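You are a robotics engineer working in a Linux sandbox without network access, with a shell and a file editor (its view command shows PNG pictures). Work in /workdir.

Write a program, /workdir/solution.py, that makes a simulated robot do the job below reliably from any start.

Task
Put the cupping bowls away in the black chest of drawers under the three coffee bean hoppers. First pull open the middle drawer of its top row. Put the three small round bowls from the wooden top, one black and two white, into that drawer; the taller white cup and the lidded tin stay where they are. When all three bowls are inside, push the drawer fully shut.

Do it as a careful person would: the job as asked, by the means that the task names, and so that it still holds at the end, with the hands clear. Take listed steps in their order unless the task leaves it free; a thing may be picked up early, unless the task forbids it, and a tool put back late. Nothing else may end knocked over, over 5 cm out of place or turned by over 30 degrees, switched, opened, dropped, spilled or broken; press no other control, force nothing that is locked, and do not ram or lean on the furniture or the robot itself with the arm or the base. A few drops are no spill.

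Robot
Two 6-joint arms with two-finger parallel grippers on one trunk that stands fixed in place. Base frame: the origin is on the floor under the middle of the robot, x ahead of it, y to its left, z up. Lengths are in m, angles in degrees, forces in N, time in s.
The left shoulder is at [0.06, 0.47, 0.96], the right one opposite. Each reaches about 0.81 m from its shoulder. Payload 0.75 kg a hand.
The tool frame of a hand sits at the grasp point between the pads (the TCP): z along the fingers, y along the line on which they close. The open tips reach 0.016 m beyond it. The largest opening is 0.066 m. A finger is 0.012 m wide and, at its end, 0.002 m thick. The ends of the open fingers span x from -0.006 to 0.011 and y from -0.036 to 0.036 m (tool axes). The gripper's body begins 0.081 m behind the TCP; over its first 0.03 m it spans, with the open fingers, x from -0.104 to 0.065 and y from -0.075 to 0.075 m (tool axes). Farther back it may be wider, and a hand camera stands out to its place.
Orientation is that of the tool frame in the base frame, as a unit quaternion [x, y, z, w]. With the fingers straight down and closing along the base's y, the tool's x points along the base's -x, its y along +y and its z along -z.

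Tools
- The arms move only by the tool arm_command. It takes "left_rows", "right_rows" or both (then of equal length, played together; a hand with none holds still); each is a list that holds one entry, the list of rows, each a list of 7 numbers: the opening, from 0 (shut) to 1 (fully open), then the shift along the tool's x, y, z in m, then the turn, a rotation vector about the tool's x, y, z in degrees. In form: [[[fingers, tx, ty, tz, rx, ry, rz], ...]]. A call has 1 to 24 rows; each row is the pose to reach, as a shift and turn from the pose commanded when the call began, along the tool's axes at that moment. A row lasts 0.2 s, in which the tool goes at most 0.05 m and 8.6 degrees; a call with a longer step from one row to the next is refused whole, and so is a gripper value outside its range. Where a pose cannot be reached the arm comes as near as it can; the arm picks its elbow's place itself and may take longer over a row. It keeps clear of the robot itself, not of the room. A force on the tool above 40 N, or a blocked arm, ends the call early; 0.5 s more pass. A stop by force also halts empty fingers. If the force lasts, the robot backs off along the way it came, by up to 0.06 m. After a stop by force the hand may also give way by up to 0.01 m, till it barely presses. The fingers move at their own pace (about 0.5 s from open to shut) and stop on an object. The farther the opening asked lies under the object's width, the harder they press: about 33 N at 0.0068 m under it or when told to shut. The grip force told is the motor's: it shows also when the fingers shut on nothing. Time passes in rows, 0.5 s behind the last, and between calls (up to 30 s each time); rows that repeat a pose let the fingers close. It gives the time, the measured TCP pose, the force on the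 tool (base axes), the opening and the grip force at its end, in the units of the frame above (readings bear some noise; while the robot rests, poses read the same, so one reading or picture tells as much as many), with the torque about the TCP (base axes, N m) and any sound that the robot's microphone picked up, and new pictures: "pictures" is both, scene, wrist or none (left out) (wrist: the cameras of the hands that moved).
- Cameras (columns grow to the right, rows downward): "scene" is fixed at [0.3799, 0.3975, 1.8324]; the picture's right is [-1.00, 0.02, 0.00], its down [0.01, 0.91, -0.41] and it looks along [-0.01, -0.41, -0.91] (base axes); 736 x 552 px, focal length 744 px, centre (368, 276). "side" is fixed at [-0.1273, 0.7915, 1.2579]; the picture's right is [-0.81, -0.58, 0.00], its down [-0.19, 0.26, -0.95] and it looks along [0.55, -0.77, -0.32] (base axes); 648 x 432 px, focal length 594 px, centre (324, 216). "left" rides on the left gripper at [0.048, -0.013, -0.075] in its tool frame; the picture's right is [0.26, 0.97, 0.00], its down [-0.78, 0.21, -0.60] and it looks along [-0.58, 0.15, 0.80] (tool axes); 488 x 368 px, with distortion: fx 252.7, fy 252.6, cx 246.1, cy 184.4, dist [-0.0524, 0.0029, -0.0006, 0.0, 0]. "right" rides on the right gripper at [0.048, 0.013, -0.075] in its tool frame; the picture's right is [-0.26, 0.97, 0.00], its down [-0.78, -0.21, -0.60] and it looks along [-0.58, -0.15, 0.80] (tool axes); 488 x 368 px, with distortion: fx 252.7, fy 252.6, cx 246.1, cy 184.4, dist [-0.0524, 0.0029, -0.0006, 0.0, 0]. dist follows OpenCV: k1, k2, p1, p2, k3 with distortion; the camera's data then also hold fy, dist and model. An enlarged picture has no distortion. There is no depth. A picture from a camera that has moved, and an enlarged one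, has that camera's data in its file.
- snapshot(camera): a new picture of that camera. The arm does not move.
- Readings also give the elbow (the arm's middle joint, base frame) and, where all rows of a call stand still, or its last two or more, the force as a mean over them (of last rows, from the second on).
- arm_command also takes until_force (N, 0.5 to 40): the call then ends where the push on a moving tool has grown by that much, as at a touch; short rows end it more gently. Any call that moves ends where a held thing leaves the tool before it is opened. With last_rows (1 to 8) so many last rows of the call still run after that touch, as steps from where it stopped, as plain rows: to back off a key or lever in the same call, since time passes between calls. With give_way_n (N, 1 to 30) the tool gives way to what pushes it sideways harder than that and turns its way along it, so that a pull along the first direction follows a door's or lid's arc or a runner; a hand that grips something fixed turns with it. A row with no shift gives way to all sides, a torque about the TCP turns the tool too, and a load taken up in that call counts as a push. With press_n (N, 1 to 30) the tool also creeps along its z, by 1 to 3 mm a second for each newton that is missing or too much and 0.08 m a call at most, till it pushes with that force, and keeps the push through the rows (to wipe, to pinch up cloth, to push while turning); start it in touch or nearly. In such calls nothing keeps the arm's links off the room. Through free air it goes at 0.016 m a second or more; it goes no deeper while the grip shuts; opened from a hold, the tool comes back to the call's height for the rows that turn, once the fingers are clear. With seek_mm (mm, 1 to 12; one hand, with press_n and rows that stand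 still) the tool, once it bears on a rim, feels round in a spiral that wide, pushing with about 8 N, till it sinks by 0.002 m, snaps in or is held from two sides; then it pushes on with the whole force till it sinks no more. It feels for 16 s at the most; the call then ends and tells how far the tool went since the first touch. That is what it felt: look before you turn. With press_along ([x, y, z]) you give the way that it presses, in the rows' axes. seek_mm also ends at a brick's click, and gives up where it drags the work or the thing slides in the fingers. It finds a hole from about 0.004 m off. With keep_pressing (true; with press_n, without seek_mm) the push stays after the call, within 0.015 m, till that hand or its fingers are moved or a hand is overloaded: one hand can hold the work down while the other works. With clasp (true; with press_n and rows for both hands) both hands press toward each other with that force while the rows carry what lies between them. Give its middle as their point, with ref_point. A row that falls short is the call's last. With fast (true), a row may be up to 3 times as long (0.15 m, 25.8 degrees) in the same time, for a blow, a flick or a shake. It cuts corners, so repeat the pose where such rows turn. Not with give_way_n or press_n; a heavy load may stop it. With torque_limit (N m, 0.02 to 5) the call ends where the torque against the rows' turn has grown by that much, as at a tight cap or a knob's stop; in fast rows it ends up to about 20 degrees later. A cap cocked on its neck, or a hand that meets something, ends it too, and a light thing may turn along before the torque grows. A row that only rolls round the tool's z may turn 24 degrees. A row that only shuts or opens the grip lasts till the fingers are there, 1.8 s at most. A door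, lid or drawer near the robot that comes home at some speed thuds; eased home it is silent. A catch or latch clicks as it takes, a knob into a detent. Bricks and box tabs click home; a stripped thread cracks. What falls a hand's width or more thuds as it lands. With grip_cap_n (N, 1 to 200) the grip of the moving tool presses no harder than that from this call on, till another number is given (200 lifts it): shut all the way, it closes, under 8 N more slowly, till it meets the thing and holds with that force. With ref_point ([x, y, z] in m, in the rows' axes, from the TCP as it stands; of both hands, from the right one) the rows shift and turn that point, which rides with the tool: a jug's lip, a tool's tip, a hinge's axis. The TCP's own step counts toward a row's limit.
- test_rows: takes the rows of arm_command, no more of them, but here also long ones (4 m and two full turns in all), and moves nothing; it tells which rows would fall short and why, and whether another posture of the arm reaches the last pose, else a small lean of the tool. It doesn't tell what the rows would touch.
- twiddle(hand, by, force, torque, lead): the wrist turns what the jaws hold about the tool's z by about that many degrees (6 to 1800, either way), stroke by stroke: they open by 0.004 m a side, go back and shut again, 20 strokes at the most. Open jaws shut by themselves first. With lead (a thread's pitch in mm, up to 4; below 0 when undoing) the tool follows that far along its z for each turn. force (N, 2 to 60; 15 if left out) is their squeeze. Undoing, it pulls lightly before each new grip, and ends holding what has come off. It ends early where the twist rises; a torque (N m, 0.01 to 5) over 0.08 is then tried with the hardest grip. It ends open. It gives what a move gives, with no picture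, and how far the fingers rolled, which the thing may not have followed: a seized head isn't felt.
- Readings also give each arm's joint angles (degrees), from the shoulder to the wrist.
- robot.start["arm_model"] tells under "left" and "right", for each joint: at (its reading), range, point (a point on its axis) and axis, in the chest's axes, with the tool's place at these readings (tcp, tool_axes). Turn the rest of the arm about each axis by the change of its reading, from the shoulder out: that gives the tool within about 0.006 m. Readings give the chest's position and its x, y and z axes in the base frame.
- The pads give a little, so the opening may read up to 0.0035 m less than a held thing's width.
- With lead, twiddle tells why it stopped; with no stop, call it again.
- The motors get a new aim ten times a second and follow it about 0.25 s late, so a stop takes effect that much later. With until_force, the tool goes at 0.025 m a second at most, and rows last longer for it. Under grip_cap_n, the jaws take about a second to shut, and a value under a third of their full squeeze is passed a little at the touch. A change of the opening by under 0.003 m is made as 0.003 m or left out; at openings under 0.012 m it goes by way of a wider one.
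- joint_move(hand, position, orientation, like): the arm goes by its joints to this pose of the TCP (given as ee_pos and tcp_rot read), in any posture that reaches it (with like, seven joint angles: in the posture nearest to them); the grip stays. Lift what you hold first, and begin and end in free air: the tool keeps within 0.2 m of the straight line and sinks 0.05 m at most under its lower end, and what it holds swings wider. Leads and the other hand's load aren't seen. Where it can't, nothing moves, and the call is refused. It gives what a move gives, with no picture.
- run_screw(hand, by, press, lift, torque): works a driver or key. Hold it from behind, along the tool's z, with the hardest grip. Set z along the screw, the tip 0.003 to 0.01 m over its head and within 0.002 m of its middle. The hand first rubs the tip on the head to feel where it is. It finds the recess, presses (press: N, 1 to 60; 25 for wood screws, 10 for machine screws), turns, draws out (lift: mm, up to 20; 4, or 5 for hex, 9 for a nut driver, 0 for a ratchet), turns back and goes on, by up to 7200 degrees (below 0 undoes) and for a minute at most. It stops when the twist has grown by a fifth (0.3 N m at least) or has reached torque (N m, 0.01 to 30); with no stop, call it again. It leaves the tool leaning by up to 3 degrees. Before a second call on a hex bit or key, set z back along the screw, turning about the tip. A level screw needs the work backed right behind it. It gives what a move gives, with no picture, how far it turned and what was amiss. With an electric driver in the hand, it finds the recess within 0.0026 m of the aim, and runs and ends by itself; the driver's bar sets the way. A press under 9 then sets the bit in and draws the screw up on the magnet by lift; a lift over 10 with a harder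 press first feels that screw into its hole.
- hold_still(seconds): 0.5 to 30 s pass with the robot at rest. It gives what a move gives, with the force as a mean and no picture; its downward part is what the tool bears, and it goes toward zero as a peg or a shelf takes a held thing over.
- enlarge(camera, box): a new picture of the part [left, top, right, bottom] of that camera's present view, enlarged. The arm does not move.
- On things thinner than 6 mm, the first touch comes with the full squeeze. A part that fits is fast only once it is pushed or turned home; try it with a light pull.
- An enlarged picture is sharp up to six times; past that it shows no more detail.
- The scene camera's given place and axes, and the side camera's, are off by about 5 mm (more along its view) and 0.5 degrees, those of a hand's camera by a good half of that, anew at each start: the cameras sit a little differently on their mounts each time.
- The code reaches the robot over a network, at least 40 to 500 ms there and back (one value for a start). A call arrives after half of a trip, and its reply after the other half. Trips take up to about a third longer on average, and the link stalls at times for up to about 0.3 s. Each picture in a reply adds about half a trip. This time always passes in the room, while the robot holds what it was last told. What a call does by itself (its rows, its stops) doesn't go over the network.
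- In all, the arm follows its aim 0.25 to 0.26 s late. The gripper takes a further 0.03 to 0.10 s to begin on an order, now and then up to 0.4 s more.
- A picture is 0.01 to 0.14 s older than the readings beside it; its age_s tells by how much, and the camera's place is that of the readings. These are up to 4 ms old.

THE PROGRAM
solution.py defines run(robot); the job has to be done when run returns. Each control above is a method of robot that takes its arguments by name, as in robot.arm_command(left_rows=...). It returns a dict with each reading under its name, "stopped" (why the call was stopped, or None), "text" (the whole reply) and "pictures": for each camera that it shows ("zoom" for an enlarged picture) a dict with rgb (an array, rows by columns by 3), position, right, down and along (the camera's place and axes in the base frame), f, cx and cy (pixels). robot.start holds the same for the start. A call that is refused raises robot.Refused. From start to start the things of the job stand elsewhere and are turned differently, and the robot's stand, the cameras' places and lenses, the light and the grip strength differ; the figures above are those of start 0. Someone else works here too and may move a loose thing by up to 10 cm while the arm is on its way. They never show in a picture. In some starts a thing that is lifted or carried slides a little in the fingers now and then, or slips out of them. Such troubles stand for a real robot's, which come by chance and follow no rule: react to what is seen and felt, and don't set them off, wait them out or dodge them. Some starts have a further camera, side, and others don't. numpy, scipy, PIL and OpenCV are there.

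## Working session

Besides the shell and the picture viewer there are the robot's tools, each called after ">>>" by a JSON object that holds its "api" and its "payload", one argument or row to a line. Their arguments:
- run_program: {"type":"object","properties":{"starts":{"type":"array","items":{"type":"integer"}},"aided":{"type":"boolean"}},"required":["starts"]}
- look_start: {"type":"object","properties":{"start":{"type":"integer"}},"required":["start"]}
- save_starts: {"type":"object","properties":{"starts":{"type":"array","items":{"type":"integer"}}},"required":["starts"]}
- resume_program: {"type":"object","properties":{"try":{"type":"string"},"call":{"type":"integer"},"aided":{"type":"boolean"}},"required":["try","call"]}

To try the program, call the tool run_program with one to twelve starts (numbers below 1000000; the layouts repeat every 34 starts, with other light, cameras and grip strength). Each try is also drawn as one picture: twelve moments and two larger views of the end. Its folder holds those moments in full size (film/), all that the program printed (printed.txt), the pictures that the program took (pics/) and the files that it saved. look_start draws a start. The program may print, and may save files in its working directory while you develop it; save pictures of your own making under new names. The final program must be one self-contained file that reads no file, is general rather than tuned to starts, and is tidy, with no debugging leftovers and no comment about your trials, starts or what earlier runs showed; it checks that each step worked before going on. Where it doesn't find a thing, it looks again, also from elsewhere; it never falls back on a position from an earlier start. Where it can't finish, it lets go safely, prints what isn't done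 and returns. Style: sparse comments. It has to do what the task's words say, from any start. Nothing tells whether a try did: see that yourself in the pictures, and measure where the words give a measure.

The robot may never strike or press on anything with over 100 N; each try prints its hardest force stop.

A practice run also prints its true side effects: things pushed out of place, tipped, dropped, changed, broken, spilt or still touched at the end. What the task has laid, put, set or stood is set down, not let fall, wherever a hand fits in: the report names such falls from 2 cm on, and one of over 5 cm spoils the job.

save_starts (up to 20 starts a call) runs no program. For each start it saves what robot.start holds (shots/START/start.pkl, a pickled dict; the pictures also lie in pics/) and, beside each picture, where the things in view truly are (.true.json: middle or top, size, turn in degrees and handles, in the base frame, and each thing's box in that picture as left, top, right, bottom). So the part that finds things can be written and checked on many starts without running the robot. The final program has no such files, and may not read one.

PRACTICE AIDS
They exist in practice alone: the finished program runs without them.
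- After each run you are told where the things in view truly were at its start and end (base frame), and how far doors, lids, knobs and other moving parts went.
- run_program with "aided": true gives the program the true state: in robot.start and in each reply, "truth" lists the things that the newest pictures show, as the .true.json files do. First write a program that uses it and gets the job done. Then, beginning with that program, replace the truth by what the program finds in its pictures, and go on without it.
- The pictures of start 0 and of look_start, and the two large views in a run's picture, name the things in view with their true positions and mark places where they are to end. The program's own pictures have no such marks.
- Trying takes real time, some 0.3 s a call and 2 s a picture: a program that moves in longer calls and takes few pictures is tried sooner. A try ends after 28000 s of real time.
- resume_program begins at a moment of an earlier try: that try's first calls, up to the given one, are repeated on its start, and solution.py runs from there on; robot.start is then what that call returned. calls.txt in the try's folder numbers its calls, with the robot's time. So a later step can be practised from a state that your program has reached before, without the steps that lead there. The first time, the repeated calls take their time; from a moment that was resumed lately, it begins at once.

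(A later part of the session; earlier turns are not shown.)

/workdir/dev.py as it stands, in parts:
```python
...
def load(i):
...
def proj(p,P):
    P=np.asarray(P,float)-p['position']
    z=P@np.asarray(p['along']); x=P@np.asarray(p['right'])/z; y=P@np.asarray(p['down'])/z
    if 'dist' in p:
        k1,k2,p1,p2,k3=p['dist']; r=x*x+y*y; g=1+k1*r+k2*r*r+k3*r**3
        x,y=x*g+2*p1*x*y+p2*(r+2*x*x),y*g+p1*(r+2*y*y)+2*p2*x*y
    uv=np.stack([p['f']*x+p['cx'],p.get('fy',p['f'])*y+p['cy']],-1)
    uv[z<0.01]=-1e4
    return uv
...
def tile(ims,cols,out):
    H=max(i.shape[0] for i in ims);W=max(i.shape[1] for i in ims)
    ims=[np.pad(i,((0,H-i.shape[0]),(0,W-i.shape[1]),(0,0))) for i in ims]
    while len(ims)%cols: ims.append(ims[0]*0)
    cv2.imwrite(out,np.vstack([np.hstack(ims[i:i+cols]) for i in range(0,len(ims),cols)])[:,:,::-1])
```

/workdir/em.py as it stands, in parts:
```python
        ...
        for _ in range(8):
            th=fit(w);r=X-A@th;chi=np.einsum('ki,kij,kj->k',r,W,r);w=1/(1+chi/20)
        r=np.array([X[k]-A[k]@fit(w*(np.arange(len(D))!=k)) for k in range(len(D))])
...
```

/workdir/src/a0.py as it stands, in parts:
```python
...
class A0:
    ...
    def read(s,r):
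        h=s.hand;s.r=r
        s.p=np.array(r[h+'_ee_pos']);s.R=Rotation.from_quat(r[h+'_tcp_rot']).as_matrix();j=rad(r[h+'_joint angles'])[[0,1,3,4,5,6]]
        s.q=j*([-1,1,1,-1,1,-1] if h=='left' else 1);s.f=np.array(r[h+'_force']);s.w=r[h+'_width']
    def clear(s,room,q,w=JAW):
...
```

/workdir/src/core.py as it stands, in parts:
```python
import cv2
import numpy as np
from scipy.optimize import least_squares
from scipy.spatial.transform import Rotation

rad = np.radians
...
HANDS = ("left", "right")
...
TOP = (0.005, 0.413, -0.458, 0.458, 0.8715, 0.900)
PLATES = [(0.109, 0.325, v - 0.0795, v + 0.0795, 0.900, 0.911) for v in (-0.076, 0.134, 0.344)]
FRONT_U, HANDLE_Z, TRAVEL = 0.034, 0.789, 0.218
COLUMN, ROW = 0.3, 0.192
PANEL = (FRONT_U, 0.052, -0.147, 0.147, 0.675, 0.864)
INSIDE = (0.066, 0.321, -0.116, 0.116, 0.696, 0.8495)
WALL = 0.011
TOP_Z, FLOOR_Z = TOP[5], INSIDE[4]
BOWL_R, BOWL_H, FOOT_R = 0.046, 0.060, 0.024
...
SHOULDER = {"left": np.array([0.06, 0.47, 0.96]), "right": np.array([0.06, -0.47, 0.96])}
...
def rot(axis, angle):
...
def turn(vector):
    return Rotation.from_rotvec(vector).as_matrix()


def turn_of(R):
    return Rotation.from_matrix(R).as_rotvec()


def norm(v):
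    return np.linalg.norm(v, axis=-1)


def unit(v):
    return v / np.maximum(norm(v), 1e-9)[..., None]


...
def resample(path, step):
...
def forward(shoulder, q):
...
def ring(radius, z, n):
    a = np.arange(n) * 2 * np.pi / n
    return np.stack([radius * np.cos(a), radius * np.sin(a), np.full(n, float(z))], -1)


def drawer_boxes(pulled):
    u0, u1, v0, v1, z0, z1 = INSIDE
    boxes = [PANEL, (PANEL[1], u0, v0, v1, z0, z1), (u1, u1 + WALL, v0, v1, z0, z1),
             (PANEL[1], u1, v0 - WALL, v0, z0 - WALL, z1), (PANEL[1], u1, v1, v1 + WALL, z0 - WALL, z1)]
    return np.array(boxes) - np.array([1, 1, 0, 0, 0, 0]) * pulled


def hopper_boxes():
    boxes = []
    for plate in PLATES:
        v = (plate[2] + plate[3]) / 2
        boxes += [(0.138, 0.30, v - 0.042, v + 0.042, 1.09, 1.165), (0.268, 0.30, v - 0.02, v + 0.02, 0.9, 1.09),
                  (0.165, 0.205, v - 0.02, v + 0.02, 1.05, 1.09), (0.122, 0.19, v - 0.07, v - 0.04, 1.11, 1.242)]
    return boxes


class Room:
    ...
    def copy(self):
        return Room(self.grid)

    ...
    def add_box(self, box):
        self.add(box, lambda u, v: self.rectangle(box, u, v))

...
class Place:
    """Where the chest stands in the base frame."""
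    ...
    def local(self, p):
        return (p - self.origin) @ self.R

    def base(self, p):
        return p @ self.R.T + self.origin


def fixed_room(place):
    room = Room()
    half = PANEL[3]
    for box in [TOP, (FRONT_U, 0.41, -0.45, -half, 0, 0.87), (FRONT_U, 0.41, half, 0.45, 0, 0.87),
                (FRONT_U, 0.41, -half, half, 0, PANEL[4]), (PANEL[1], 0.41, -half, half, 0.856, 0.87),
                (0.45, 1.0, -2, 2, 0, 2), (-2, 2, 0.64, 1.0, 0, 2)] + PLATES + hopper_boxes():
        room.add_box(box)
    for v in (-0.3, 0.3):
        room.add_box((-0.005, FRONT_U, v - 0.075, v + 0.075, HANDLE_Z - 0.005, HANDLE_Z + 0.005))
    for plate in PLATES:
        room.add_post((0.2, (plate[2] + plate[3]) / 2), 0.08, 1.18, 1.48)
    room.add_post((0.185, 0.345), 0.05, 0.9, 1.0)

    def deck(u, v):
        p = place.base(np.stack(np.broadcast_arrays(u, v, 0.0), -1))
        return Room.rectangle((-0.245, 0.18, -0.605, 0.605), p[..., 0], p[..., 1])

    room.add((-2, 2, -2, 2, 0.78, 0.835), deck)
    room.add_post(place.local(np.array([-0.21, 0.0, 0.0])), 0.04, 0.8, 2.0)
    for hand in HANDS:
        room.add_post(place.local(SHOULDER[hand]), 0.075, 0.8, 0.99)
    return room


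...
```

View /workdir/view/a.png

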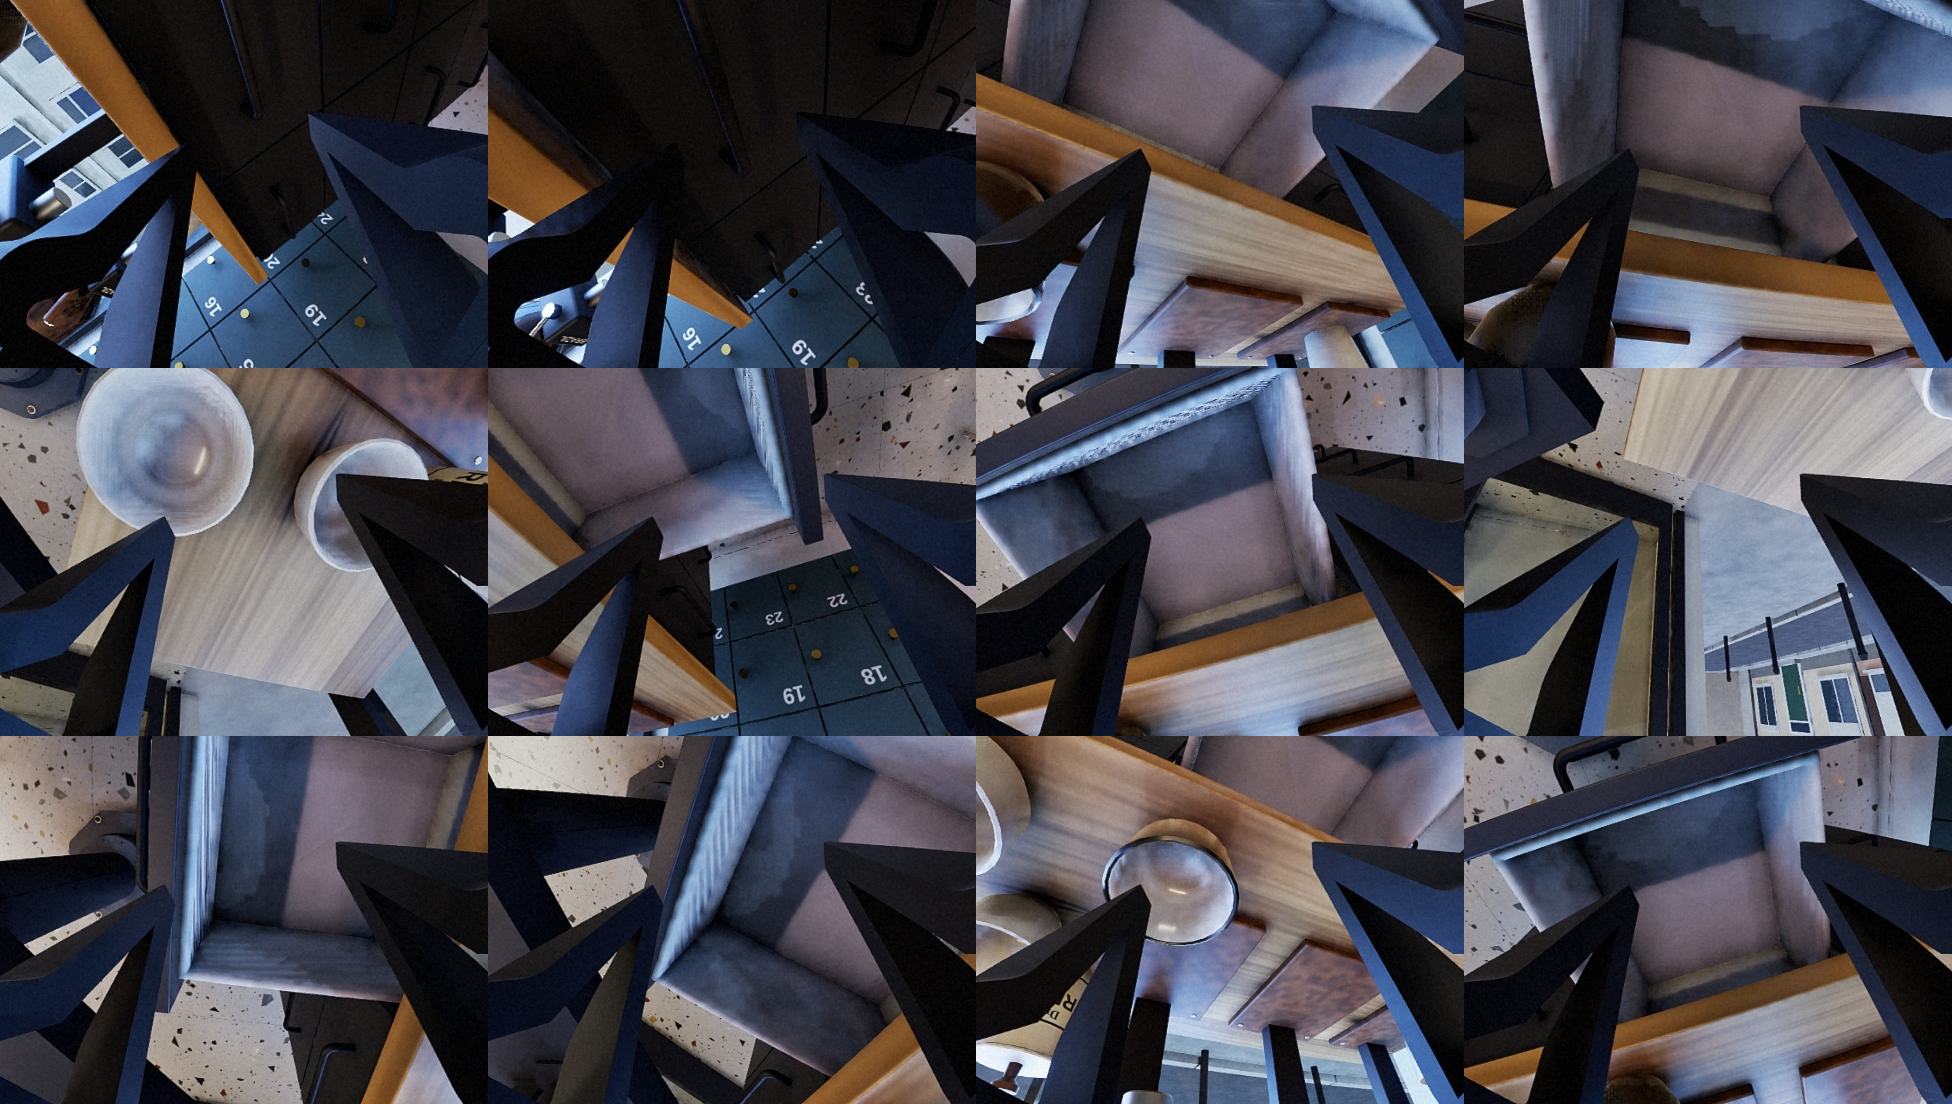

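```bash
cd /workdir; cat > src/vision.py <<'E'


# ---------------------------------------------------------------- pictures

class View:
    """A picture and the place of its camera."""

    def __init__(self, picture):
        self.p = np.array(picture["position"], float)
        self.R = Rotation.from_matrix(np.array([picture[k] for k in ("right", "down", "along")]).T).as_matrix()
        self.focal = np.array([picture["f"], picture.get("fy", picture["f"])])
        self.centre = np.array([picture["cx"], picture["cy"]]) - 0.5
        self.dist = picture.get("dist", np.zeros(5))
        self.image = cv2.GaussianBlur(np.log(picture["rgb"].astype(np.float32) + 14), (0, 0), 0.7)
        self.clear = np.pad(np.ones(np.array(self.image.shape[:2]) - 4, np.uint8), 2)

    def pixels(self, X):
        z = np.maximum(X[..., 2], 1e-4)
        x, y = X[..., 0] / z, X[..., 1] / z
        k1, k2, p1, p2, k3 = self.dist
        r = np.minimum(x * x + y * y, 4)
        gain = 1 + r * (k1 + r * (k2 + r * k3))
        flat = np.stack([x * gain + 2 * p1 * x * y + p2 * (r + 2 * x * x),
                         y * gain + 2 * p2 * x * y + p1 * (r + 2 * y * y)], -1)
        return np.where((r < 4)[..., None], flat * self.focal + self.centre, -1e4)

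    def project(self, points, change=np.zeros(6)):
        return self.pixels((points - self.p - change[:3]) @ (turn(change[3:]) @ self.R))

    def shows(self, pixels):
        at = np.rint(np.clip(pixels, 0, np.array(self.clear.shape[::-1]) - 1)).astype(int)
        return self.clear[at[..., 1], at[..., 0]] > 0

    def colours(self, pixels):
        return cv2.remap(self.image, pixels.astype(np.float32), None, cv2.INTER_LINEAR,
                         borderMode=cv2.BORDER_REPLICATE)

    def cover(self, points):
        X = (points - self.p) @ self.R
        if X[:, 2].max() > 0.02:
            X[:, 2] = np.maximum(X[:, 2], np.maximum(0.55 * norm(X[:, :2]), 0.005))
            hull = cv2.convexHull(self.pixels(X).astype(np.int32))
            cv2.fillConvexPoly(self.clear, hull, 0)
            cv2.polylines(self.clear, [hull], True, 0, 9)


def hidden(eye, points, boxes):
    sides = (np.reshape(boxes, (-1, 3, 2)) + [0.0012, -0.0012] - eye[:, None]).astype(np.float32)
    pace = (1 / (points - eye + 1e-9)).astype(np.float32)
    blocked = np.zeros(points.shape[:-1], bool)
    for box in sides:
        a, b = box[:, 0] * pace, box[:, 1] * pace
        enter, leave = np.minimum(a, b).max(-1), np.maximum(a, b).min(-1)
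        blocked |= (enter < leave) & (enter < 1) & (leave > 0)
    return blocked


def post_box(centre, radius, z0, z1):
    return centre[0] - radius, centre[0] + radius, centre[1] - radius, centre[1] + radius, z0, z1


def solids(pulled):
    glass = [post_box((0.2, (plate[2] + plate[3]) / 2), 0.068, 1.17, 1.48) for plate in PLATES]
    return [TOP, *carcass_boxes(), *PLATES, *hopper_boxes(), *glass, *drawer_boxes(pulled)]


class Edges:
    """Points on edges, their directions, the radius of a bar whose outline they are, and which ride on the drawer."""

    def __init__(self):
        self.rows = np.zeros((0, 8))

    def line(self, a, b, radius=0.0, rides=False):
        points = resample([a, b], 0.003)[1:-1]
        for r in {radius, -radius}:
            more = np.r_[unit(np.subtract(b, a)), r, rides]
            self.rows = np.vstack([self.rows, np.c_[points, np.tile(more, (len(points), 1))]])

    def outline(self, box, z, sides="flbr", rides=False):
        u0, u1, v0, v1 = box[:4]
        corners = [(u0, v0, z), (u0, v1, z), (u1, v1, z), (u1, v0, z), (u0, v0, z)]
        for k in map("flbr".index, sides):
            self.line(corners[k], corners[k + 1], rides=rides)

    def circle(self, radius, z):
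        along = ring(1, 0, 200)[:, [1, 0, 2]] * [-1, 1, 0]
        self.rows = np.vstack([self.rows, np.c_[ring(radius, z, 200), along, np.zeros((200, 2))]])
        return self


def chest_edges(pulled):
    edges = Edges()
    for box in [TOP] + PLATES:
        edges.outline(box, box[5])
        edges.outline(box, box[4])
    for v in (-COLUMN, 0, COLUMN):
        for z in (HANDLE_Z, HANDLE_Z - ROW):
            rides = v == 0 and z == HANDLE_Z
            edges.line((-pulled * rides, v - 0.05, z), (-pulled * rides, v + 0.05, z), 0.005, rides)
    if pulled > 0.03:
        shift = np.array([1, 1, 0, 0, 0, 0]) * pulled
        panel, inside = PANEL - shift, INSIDE - shift
        edges.outline(panel, panel[5], rides=True)
        edges.outline((panel[1], FRONT_U, inside[2] - WALL, inside[3] + WALL), inside[5], "flr", True)
        edges.outline(inside, inside[5], "lr", True)
        edges.outline(inside, inside[4], "flr", True)
        for v in panel[2:4]:
            for u in panel[:2]:
                edges.line((u, v, panel[4]), (u, v, panel[5]), rides=True)
    return edges


def edge_peaks(view, pixels, normals, reach):
    """Places and strengths of the picture's edges along each normal."""
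    line = pixels[:, None] + np.arange(-reach - 2, reach + 3)[:, None] * normals[:, None]
    along = (normals[:, ::-1] * [1, -1])[:, None]
    colour = sum(view.colours(line + k * along) for k in (-3, -1, 1, 3)) / 4
    slope = np.sqrt(((colour[:, 2:] - colour[:, :-2]) ** 2).mean(-1))
    a, b, c = slope[:, :-2], slope[:, 1:-1], slope[:, 2:]
    peak = (b > a) & (b >= c) & view.shows(line[:, 2:-2])
    where = np.arange(-reach, reach + 1) + peak * 0.5 * (a - c) / np.minimum(a - 2 * b + c, -1e-6)
    grain = np.percentile(slope, 30, axis=1)[:, None]
    return where, peak * np.maximum(b - grain - 0.01, 0) / (b + 0.06)


def best_shift(where, strength, J, spread, rng):
    """Annealed search for the change that brings most model points onto edges."""
    reach, count = where.shape[1] // 2, len(J)
    grid = np.arange(-reach, reach + 0.1, 0.5, dtype=np.float32)
    gaps = (grid[:, None] - where[:, None, :].astype(np.float32)) ** 2
    prior = np.linalg.inv(spread)
    herd = rng.multivariate_normal(np.zeros(len(spread)), spread, 3000)
    for blur in (4.0, 2.5, 1.3):
        pull = (strength[:, None, :].astype(np.float32) * np.exp(gaps * np.float32(-0.5 / blur ** 2))).max(-1)
        pull[:, [0, -1]] = 0
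        stir = np.linalg.inv(4 * prior + 6 * J.T @ J / count / blur ** 2)
        for _ in range(4):
            cells = np.clip(np.rint((herd @ J.T + reach) * 2).astype(int), 0, len(grid) - 1)
            value = 0.35 * pull[np.arange(count), cells].sum(1) - 0.5 * (herd @ prior * herd).sum(1)
            herd = herd[np.argsort(-value)[:80]]
            herd = np.vstack([herd, np.repeat(herd, 10, 0) + rng.multivariate_normal(herd[0] * 0, stir, 800)])
    return herd[0]


Match = namedtuple("Match", "change information score share")


def align(view, edges, boxes, spread, rng):
    """The camera's shift and turn, and the drawer's slide, under which the edges fit the picture."""
    points, along, radius, rides = np.split(edges.rows, [3, 6, 7], axis=1)
    points = points + radius * unit(np.cross(along, points - view.p))
    prior, change = np.linalg.inv(spread), np.zeros(7)

    def project(x, keep=slice(None), step=0.0):
        return view.project(points[keep] - rides[keep] * [x[6], 0, 0] + step * along[keep], x[:6])

    for reach in (None, 8, 4):
        pixels = project(change)
        keep = view.shows(pixels) & (norm(points - view.p) > 0.03)
        keep[keep] = ~hidden(view.p + change[:3], points[keep], boxes)
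        run = np.cumsum(np.minimum(norm(np.diff(pixels, axis=0, prepend=pixels[:1])), 6))
        keep &= np.diff(run // max(6, keep.sum() // 200), prepend=0) > 0
        if keep.sum() < 10:
            return Match(np.zeros(7), np.zeros((7, 7)), 0.0, 0.0)
        pixels = pixels[keep]
        normals = unit(project(change, keep, 1e-3) - pixels)[:, ::-1] * [1, -1]
        J = np.stack([((project(change + 1e-5 * e, keep) - pixels) * normals).sum(1) / 1e-5 for e in np.eye(7)], 1)
        wide = int(np.clip(3 * np.percentile(np.sqrt((J @ spread * J).sum(1)), 80), 8, 50))
        where, strength = edge_peaks(view, pixels, normals, reach or wide)
        step = np.zeros(7) if reach else best_shift(where, strength, J, spread, rng)
        for _ in range(6):
            gap = where - (J @ step)[:, None]
            pull = strength * np.exp(-0.5 * (gap / 1.3) ** 2)
            nearest = np.arange(len(J)), pull.argmax(1)
            information = 0.5 * J.T @ (J * pull[nearest][:, None])
            step += np.linalg.solve(information + prior,
                                    0.5 * J.T @ (pull * gap)[nearest] - prior @ (change + step))
        change = change + step
    weights = pull[nearest]
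    return Match(change, information, (weights - 0.25).sum() - change @ prior @ change, weights.mean())


def level_grid(u0, u1, v0, v1, z, cell):
    return np.stack(np.broadcast_arrays(np.arange(u0, u1, cell)[:, None], np.arange(v0, v1, cell), z), -1)


def slopes(image):
    du, dv = (cv2.Sobel(image, cv2.CV_32F, k, 1 - k) / 4 for k in (0, 1))
    return [(a * b).mean(-1) for a, b in ((du, du), (du, dv), (dv, dv))]


def edge_map(tensor, angle, faint):
    c, s = float(np.cos(angle)), float(np.sin(angle))
    across = np.maximum(c * c * tensor[0] + 2 * c * s * tensor[1] + s * s * tensor[2], 0)
    across, along = np.sqrt(across), np.sqrt(np.maximum(tensor[0] + tensor[2] - across, 0))
    return cv2.dilate(np.maximum(across - 1.5 * along, 0) / (across + faint), np.ones((3, 3), np.uint8))


def chest_guesses(view):
    """Places where the outlines of the top and its plates fit a picture whose camera is in the base frame."""
    cell, guesses = 0.005, []
    grid = level_grid(0.0, 1.5, -1.3, 1.3, TOP_Z + 0.005, cell)
    lines = [(0, box[k], box[2], box[3]) for box in [TOP] + PLATES for k in ((0, 1) if box is TOP else (0,))]
    lines += [(1, box[k], box[0], min(box[1], 0.41 if box is TOP else 0.26)) for box in [TOP] + PLATES for k in (2, 3)]
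    for yaw in rad(np.arange(-80, 81, 2)):
        pixels = view.project(grid @ rot(2, yaw).T)
        tensor = slopes(view.colours(pixels))
        shown = cv2.erode(view.shows(pixels).astype(np.float32), np.ones((5, 5), np.uint8))
        maps = [(edge_map(tensor, a, 0.12) - 0.22) * shown for a in (0, np.pi / 2)]
        total = 0
        for axis, at, start, end in lines:
            size, middle = round((end - start) / cell), (start + end) / 2
            sums = cv2.boxFilter(maps[axis], -1, (1, size) if axis else (size, 1), normalize=False)
            total = total + np.roll(sums, [-round(x / cell) for x in ((middle, at) if axis else (at, middle))], (0, 1))
        best = np.unravel_index(np.argmax(total[:200]), total.shape)
        guesses.append((total[best], Place(*(rot(2, yaw) @ grid[best])[:2], yaw)))
    kept = []
    for _, place in sorted(guesses, key=lambda guess: -guess[0]):
        if all(norm(place.origin - k.origin) > 0.04 or abs(place.yaw - k.yaw) > 0.1 for k in kept):
            kept.append(place)
    return kept[:3]


Round = namedtuple("Round", "at score shown spot")


class Rims:
    """How well a level circle at one height fits the picture, for each place of its middle."""
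    CELL, COUNT = 0.00125, 48

    def __init__(self, view, area, z, radii, boxes):
        margin = int(max(radii) / self.CELL) + 2
        grid = level_grid(*(area[:4] + np.array([-1, 1, -1, 1]) * margin * self.CELL), z, self.CELL)
        pixels = view.project(grid)
        image = cv2.GaussianBlur(view.colours(pixels), (0, 0), 0.6)
        open_to_eye = ~hidden(view.p, grid[::3, ::3], boxes)
        shown = view.shows(pixels) & open_to_eye.repeat(3, 0).repeat(3, 1)[:grid.shape[0], :grid.shape[1]]
        shown = cv2.erode(shown.astype(np.float32), np.ones((3, 3), np.uint8))
        tensor, hits, seen = slopes(image), 0, 0

        def shifted(values, du=0, dv=0):
            return values[margin + du:len(values) - margin + du, margin + dv:values.shape[1] - margin + dv]

        for angle in np.arange(self.COUNT // 2) * 2 * np.pi / self.COUNT:
            edge = edge_map(tensor, angle, 0.06) * shown
            for radius in np.r_[radii, np.negative(radii)]:
                step = np.rint(radius / self.CELL * np.array([np.cos(angle), np.sin(angle)])).astype(int)
                hits, seen = hits + shifted(edge, *step), seen + shifted(shown, *step)
        self.grid, self.shown = shifted(grid), seen / self.COUNT / len(radii)
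        self.score = cv2.GaussianBlur((hits - 0.3 * seen) / self.COUNT / len(radii), (0, 0), 0.8)
        self.light, self.open = shifted(image.mean(-1)), shifted(shown) > 0

    def found(self, least):
        score, rounds = self.score.copy(), []
        while score.max() > least:
            best = np.unravel_index(np.argmax(score), score.shape)
            apart = norm(self.grid - self.grid[best])
            light = self.light[(apart < 0.032) & self.open]
            spot = np.median(light) - np.percentile(light, 3) if len(light) > 200 else 0.0
            rounds.append(Round(self.grid[best][:2], float(score[best]), float(self.shown[best]), spot))
            score[apart < 0.075] = 0
        return rounds

    def shows(self, at):
        return self.shown.flat[np.argmin(norm(self.grid[..., :2] - at))]


class Belief:
    """Where the chest stands, how far each joint is off its reading and each camera off its mount."""
    PART = {"left": slice(3, 15), "right": slice(15, 27), "scene": slice(27, 39)}
    ARM = np.r_[rad([1.2, 2.0, 3.0, 3.0, 3.0, 3.5]), [0.003] * 3, rad([0.35] * 3)]
    SCENE = np.r_[[1.0] * 6, 0.005, 0.005, 0.009, rad([0.5] * 3)]
    PLAY = np.r_[[0.0015] * 3, rad([0.3] * 3)]

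    def __init__(self, guess, rng):
        self.guess, self.rng, self.sights = guess, rng, []
        self.prior = np.diag(1 / np.r_[0.012, 0.012, rad(1.2), self.ARM, self.ARM, self.SCENE] ** 2)
        usual = rad([0, 15, 90, 0, 75, 0])
        lever = (forward(0, usual + 1e-5 * np.eye(6))[0] - forward(0, usual)[0]) / 1e-5
        for hand in HANDS:
            joints = slice(self.PART[hand].start, self.PART[hand].start + 6)
            self.prior[joints, joints] += lever @ lever.T / 0.007 ** 2
        self.state, self.spread = np.zeros(len(self.prior)), np.linalg.inv(self.prior)

    @property
    def place(self):
        return self.guess.moved(self.state[:3])

    def offsets(self, hand):
        return self.state[self.PART[hand]][:6]

    def camera(self, name, q, given, state):
        p, R = given
        errors = state[self.PART[name]]
        if q is not None:
            (p0, R0), (p1, R1) = (forward(SHOULDER[name], x)[:2] for x in (q, q + errors[:6]))
            p, R = p1 + R1 @ R0.T @ (p - p0), R1 @ R0.T @ R
        place = self.guess.moved(state[:3])
        return place.local(p + R @ errors[6:9]), place.R.T @ R @ turn(errors[9:])

    def observe(self, view, name, q, pulls, slide=0.002, clutter=()):
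        """Learns from the view and moves it into the furniture frame; gives the match and the drawer's opening."""
        given = view.p, view.R
        view.p, view.R = self.camera(name, q, given, self.state)
        poses = [self.camera(name, q, given, self.state + 1e-5 * e) for e in np.eye(len(self.state))]
        A = np.array([np.r_[p - view.p, turn_of(R @ view.R.T)] for p, R in poses]).T / 1e-5
        play = np.diag(self.PLAY ** 2) * (0.05 if q is None else 1)
        spread = np.eye(7) * slide ** 2
        spread[:6, :6] = 2 * (A @ self.spread @ A.T + play)
        match, pulled = max(((align(view, chest_edges(x), solids(x) + list(clutter), spread, self.rng), x)
                             for x in pulls), key=lambda pair: pair[0].score)
        if match.score > 8:
            loose = np.diag(1 / np.r_[[0.1] * 3, [0.5] * 3, slide] ** 2)
            doubt = np.linalg.inv(match.information / 4 + loose)[:6, :6] + play
            self.sights.append((A, A @ self.state + match.change[:6], np.linalg.inv(doubt)))
            self.refit()
            pulled += match.change[6]
        view.p, view.R = self.camera(name, q, given, self.state)
        return match, pulled

    def refit(self):
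        A, seen, sure = map(np.array, zip(*self.sights))
        trust = np.ones(len(A))
        for _ in range(8):
            weighted = np.swapaxes(A, 1, 2) @ sure * trust[:, None, None]
            self.spread = np.linalg.inv(self.prior + (weighted @ A).sum(0))
            self.state = self.spread @ (weighted @ seen[..., None]).sum(0)[:, 0]
            miss = seen - A @ self.state
            trust = 1 / (1 + np.einsum("ki,kij,kj->k", miss, sure, miss) / 15)
E
python3 - <<'E'
s=open('/workdir/src/core.py').read()
s=s.replace("import cv2\n","from collections import namedtuple\n\nimport cv2\n",1).replace("from scipy.optimize import least_squares\n","")
s=s.replace('''def hopper_boxes():''','''def carcass_boxes():
    half = PANEL[3] + 0.002
    return [(FRONT_U, 0.41, -0.45, -half, 0, TOP[4]), (FRONT_U, 0.41, half, 0.45, 0, TOP[4]),
            (FRONT_U, 0.41, -half, half, 0, PANEL[4]), (PANEL[1], 0.41, -half, half, 0.856, TOP[4])]


def hopper_boxes():''')
a=s.index("    half = PANEL[3]\n    for box in [TOP");b=s.index("        room.add_box(box)\n    for v in (-0.3")
s=s[:a]+"    for box in [TOP, *carcass_boxes(), *PLATES, *hopper_boxes(), (0.45, 1.0, -2, 2, 0, 2), (-2, 2, 0.64, 1.0, 0, 2)]:\n"+s[b:]
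s=s.replace('''        return p @ self.R.T + self.origin
''','''        return p @ self.R.T + self.origin

    def moved(self, change):
        return Place(*(self.origin[:2] + change[:2]), self.yaw + change[2])
''')
open('/workdir/src/core.py','w').write(s)
E
cat > lib.py <<'E'
import os,sys,pickle,time
os.environ.setdefault('OMP_NUM_THREADS','1');os.environ.setdefault('OPENBLAS_NUM_THREADS','1')
for _f in ['core','vision','plan','task']:
    if os.path.exists(f'/workdir/src/{_f}.py'): exec(compile(open(f'/workdir/src/{_f}.py').read(),f'/workdir/src/{_f}.py','exec'))
from dev import load,tile
np.set_printoptions(linewidth=200,suppress=True)
STARTS=sorted(int(d) for d in os.listdir('/workdir/shots'))
def qread(r,h): return rad(r[h+'_joint angles'])[[0,1,3,4,5,6]]*([-1,1,1,-1,1,-1] if h=='left' else 1)
def draw(view,edges=None,boxes=None,rounds=(),txt='',sc=1.,z=.96):
    im=(255*np.clip((np.exp(view.image)-14)/255.,0,1)**.7).astype(np.uint8);im[view.clear==0]//=2
    im=cv2.resize(im,None,fx=sc,fy=sc,interpolation=cv2.INTER_CUBIC)
    def dots(P,c):
        uv=view.project(P)
        for x,y in (uv[view.shows(uv)]+.5)*sc: cv2.circle(im,(int(x),int(y)),1,c,-1)
    if edges is not None:
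        P=edges.rows[::4,:3];dots(P[~hidden(view.p,P,boxes)],(0,255,0))
    for r in rounds:
        dots(ring(BOWL_R,z,24)+[*r.at,0],(255,0,0));x,y=view.project(np.r_[r.at,z])*sc
        cv2.putText(im,f'{r.score:.2f}/{r.shown:.1f}/{r.spot:.1f}',(int(np.clip(x-50,0,2000)),int(np.clip(y,10,2000))),0,.45,(0,0,255),2)
    cv2.putText(im,txt,(4,im.shape[0]-6),0,.55,(255,255,0),2);return im
E
cat > t1.py <<'E'
from lib import *
ids=STARTS[int(sys.argv[1])::2]
for i in ids:
    s,h,yaw,b,th=load(i);t=time.time();rng=np.random.default_rng(0)
    G=chest_guesses(View(s['pictures']['scene']));out=[];t1=time.time()-t
    for g in G:
        B=Belief(g,rng);v=View(s['pictures']['scene']);m,_=B.observe(v,'scene',None,[0]);out.append((m.score,m.share,B))
    k=int(np.argmax([o[0] for o in out]));pl=out[k][2].place
    print(i,k,((pl.origin-h)[:2]*1e3).round(),np.degrees(pl.yaw-yaw).round(1),[(round(o[0]),float(round(o[1],2))) for o in out],round(t1,1),round(time.time()-t,1),flush=True)
E
(python3 t1.py 0 > /tmp/a.txt & python3 t1.py 1 > /tmp/b.txt; wait); sort -n /tmp/a.txt /tmp/b.txt
```

```text
0 1 [-5. -1.] 1.2 [(12, 0.32), (85, 0.49), (-6, 0.24)] 2.0 2.5
1 0 [-6. -5.] -0.2 [(78, 0.49), (72, 0.5), (-21, 0.2)] 2.0 2.4
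2 0 [-16.  10.] -0.4 [(69, 0.51), (59, 0.51), (-14, 0.21)] 1.9 2.2
3 0 [ -3. -13.] -0.1 [(104, 0.54), (94, 0.54), (91, 0.54)] 2.0 2.5
4 0 [-4. -6.] -0.3 [(85, 0.53), (77, 0.53), (73, 0.53)] 2.0 2.4
5 0 [-1.  9.] -0.8 [(103, 0.59), (12, 0.31), (92, 0.59)] 2.0 2.3
6 0 [-0.  7.] -0.2 [(76, 0.53), (17, 0.32), (65, 0.53)] 2.0 2.3
7 0 [-11.   2.] 0.0 [(132, 0.6), (6, 0.29), (3, 0.28)] 1.9 2.4
8 0 [ 0. -6.] 0.1 [(64, 0.5), (9, 0.31), (13, 0.31)] 2.0 2.2
9 0 [ 3. 13.] -0.0 [(78, 0.54), (13, 0.32), (70, 0.54)] 1.9 2.2
10 0 [-1. -1.] -0.4 [(111, 0.57), (96, 0.58), (24, 0.32)] 2.0 2.4
11 0 [1. 4.] -0.1 [(76, 0.54), (-11, 0.22), (61, 0.55)] 1.9 2.2
12 0 [-7. -7.] 0.5 [(82, 0.54), (75, 0.54), (2, 0.27)] 2.0 2.3
13 0 [ 1. 10.] 0.3 [(100, 0.53), (89, 0.53), (87, 0.54)] 1.9 2.4
14 0 [-14.  -0.] 0.2 [(89, 0.58), (83, 0.59), (73, 0.58)] 2.0 2.3
15 0 [-18.   3.] 0.4 [(66, 0.49), (11, 0.31), (-23, 0.18)] 2.0 2.3
16 0 [-6.  3.] 0.1 [(86, 0.53), (72, 0.53), (80, 0.53)] 2.0 2.3
17 0 [2. 8.] 0.3 [(92, 0.56), (19, 0.32), (6, 0.27)] 2.1 2.4
18 0 [3. 1.] 0.7 [(114, 0.57), (-13, 0.21), (5, 0.28)] 1.9 2.3
19 0 [-10.   1.] 0.4 [(95, 0.58), (86, 0.57), (-25, 0.19)] 2.0 2.4
20 0 [-11.   7.] 0.2 [(78, 0.46), (73, 0.46), (8, 0.27)] 1.9 2.4
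21 0 [-17.   1.] 0.6 [(100, 0.56), (3, 0.27), (4, 0.26)] 2.0 2.4
22 0 [-13.   6.] 0.2 [(83, 0.57), (75, 0.57), (63, 0.56)] 2.0 2.3
23 0 [-8. 13.] 0.3 [(86, 0.58), (78, 0.58), (74, 0.59)] 1.9 2.2
24 1 [-256. -473.] 4.0 [(-9, 0.22), (-5, 0.26), (-15, 0.22)] 2.0 2.5
25 0 [3. 7.] -0.2 [(79, 0.53), (-4, 0.24), (71, 0.53)] 1.9 2.2
26 0 [-6. 15.] -0.7 [(93, 0.56), (83, 0.56), (79, 0.55)] 2.0 2.4
27 0 [-9. -1.] -0.4 [(98, 0.54), (86, 0.55), (-1, 0.26)] 1.9 2.4
28 0 [ 1. 10.] -0.2 [(106, 0.58), (97, 0.58), (92, 0.58)] 2.0 2.5
29 0 [-14.  -7.] -0.0 [(96, 0.56), (82, 0.56), (85, 0.56)] 1.9 2.3
30 0 [-2. 11.] 0.4 [(81, 0.52), (9, 0.29), (4, 0.3)] 2.1 2.4
31 0 [-7. 10.] -0.4 [(90, 0.53), (-2, 0.25), (81, 0.53)] 2.0 2.4
32 0 [-10.  12.] -0.3 [(92, 0.61), (-7, 0.22), (2, 0.27)] 2.1 2.4
33 0 [-18.  -0.] 0.2 [(147, 0.64), (14, 0.31), (-21, 0.19)] 2.0 2.4
34 0 [-6.  5.] -0.1 [(82, 0.51), (71, 0.52), (75, 0.53)] 2.1 2.5
35 0 [-5. -1.] -0.2 [(68, 0.48), (10, 0.29), (5, 0.28)] 2.0 2.3
36 0 [-11.  -4.] 0.4 [(93, 0.57), (84, 0.57), (-1, 0.26)] 2.1 2.4
37 0 [-4.  2.] -0.5 [(82, 0.55), (73, 0.55), (-9, 0.27)] 2.0 2.3
38 0 [-12.   3.] 0.2 [(81, 0.5), (72, 0.5), (13, 0.32)] 2.0 2.4
39 0 [-6.  6.] -0.7 [(113, 0.58), (62, 0.43), (58, 0.42)] 2.0 2.5
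40 0 [-12.   1.] 0.1 [(109, 0.53), (96, 0.53), (96, 0.53)] 2.0 2.6
41 0 [1. 2.] 0.4 [(64, 0.52), (0, 0.25), (53, 0.51)] 2.0 2.3
42 1 [-6. -4.] 0.2 [(0, 0.25), (71, 0.45), (-18, 0.2)] 2.0 2.5
43 0 [-10.   1.] 0.2 [(115, 0.64), (-26, 0.16), (112, 0.65)] 2.0 2.4
44 0 [-3. 11.] -0.5 [(131, 0.57), (47, 0.39), (119, 0.57)] 2.0 2.5
45 1 [-4. 10.] 0.1 [(-19, 0.2), (101, 0.56), (1, 0.27)] 2.0 2.4
46 0 [0. 0.] -0.3 [(89, 0.51), (82, 0.51), (2, 0.28)] 2.0 2.5
47 0 [-7.  3.] 0.4 [(98, 0.55), (90, 0.56), (11, 0.31)] 2.0 2.3
48 0 [-5.  2.] 0.8 [(96, 0.52), (82, 0.52), (37, 0.39)] 1.9 2.4
49 0 [-9.  1.] 0.4 [(90, 0.53), (84, 0.53), (78, 0.53)] 2.0 2.3
50 0 [ 1. 20.] -0.2 [(78, 0.56), (34, 0.4), (69, 0.55)] 1.9 2.2
51 0 [-17.  -1.] 0.1 [(91, 0.56), (8, 0.29), (8, 0.29)] 1.9 2.2
52 0 [-11.   9.] -0.1 [(137, 0.62), (126, 0.6), (-23, 0.18)] 1.9 2.4
53 0 [-13.  -1.] -0.6 [(103, 0.57), (94, 0.57), (85, 0.57)] 2.0 2.4
54 0 [-4. -2.] 0.4 [(93, 0.55), (-4, 0.24), (3, 0.28)] 2.0 2.3
55 0 [-3.  3.] -0.4 [(95, 0.51), (87, 0.51), (7, 0.28)] 1.9 2.4
56 0 [-18.  -4.] 0.4 [(57, 0.47), (6, 0.28), (50, 0.48)] 2.0 2.3
57 0 [15. 13.] 0.2 [(68, 0.52), (60, 0.51), (-14, 0.21)] 1.9 2.2
58 0 [ -9. -10.] -0.3 [(102, 0.57), (97, 0.59), (92, 0.58)] 2.0 2.4
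59 0 [ 4. 25.] -0.2 [(78, 0.54), (8, 0.3), (70, 0.54)] 1.9 2.1
60 0 [-9.  1.] -0.5 [(77, 0.52), (-6, 0.24), (68, 0.53)] 2.0 2.3
61 0 [-6.  2.] -0.1 [(85, 0.55), (8, 0.28), (-2, 0.25)] 1.9 2.2
62 0 [-11.   3.] -0.1 [(80, 0.55), (-30, 0.14), (25, 0.41)] 1.8 2.1
63 0 [-11.  -7.] 0.1 [(121, 0.58), (113, 0.58), (107, 0.58)] 1.8 2.2
64 0 [2. 1.] -0.5 [(87, 0.55), (80, 0.56), (72, 0.55)] 2.1 2.5
65 0 [-0.  3.] -0.2 [(136, 0.58), (-21, 0.19), (-17, 0.21)] 1.8 2.3
66 0 [-19.  13.] 0.7 [(117, 0.56), (-18, 0.2), (-1, 0.25)] 2.1 2.5
67 0 [-14.   3.] 0.4 [(170, 0.64), (-37, 0.17), (16, 0.31)] 2.1 2.7
68 0 [-11.   2.] -0.1 [(98, 0.51), (-26, 0.19), (-2, 0.24)] 2.1 2.5
69 0 [-3. -8.] 0.0 [(110, 0.58), (107, 0.59), (93, 0.58)] 2.0 2.5
71 0 [-10.   0.] 0.1 [(104, 0.61), (17, 0.32), (17, 0.35)] 2.1 2.5
72 0 [-4.  2.] 0.0 [(182, 0.71), (-8, 0.23), (-12, 0.21)] 2.0 2.5
74 0 [-4. 13.] 0.0 [(103, 0.54), (91, 0.54), (89, 0.54)] 2.1 2.6
75 0 [-11. -10.] 0.0 [(65, 0.47), (51, 0.47), (-13, 0.21)] 2.1 2.5
```

```bash
cd /workdir; cat > t2.py <<'E'
from lib import *
ims=[];E=[];E0=[]
for i in (STARTS if len(sys.argv)<2 else map(int,sys.argv[1:])):
    s,h,yaw,b,th=load(i);rng=np.random.default_rng(0);T=Place(h[0],h[1],yaw)
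    B=Belief(T,rng);v=View(s['pictures']['scene']);v0=View(s['pictures']['scene']);m,_=B.observe(v,'scene',None,[0])
    R=Rims(v,np.array([0,.41,-.46,0]),.96,[.0425,.046],solids(0));f=R.found(.03)
    tb=T.local(np.array(b))[:,:2]
    for r in f:
        k=np.argmin(norm(tb-r.at))
        if norm(tb[k]-r.at)<.015: E.append(r.at-tb[k])
    E0.append(np.r_[T.R.T@(B.place.origin-T.origin)*1e3,B.state[33:36]*1e3,np.degrees(B.state[36:])])
    if len(sys.argv)>1: ims.append(draw(v,chest_edges(0),solids(0),f,str(i)))
print(np.mean(E,0)*1e3,np.std(E,0)*1e3,len(E));print(np.mean(E0,0).round(1),np.std(E0,0).round(1))
if ims: tile(ims,3,'view/a.png')
E
python3 t2.py; python3 t2.py 24 0 42 45 59 66
```

```text
[ 1.63400981 -0.06361289] [1.85797807 1.75202468] 219
[-6.   0.3  0.  -0.7 -0.5 -0.1 -0.1  0.1 -0. ] [3.4 3.6 0.  0.8 0.8 5.1 0.2 0.3 0.1]
[ 2.24716418 -1.06837642] [1.840271   1.41419058] 18
[-8.8  1.6  0.  -1.6 -0.5 -2.   0.1  0.3 -0.1] [3.7 4.7 0.  0.7 0.9 3.9 0.2 0.3 0.1]
```

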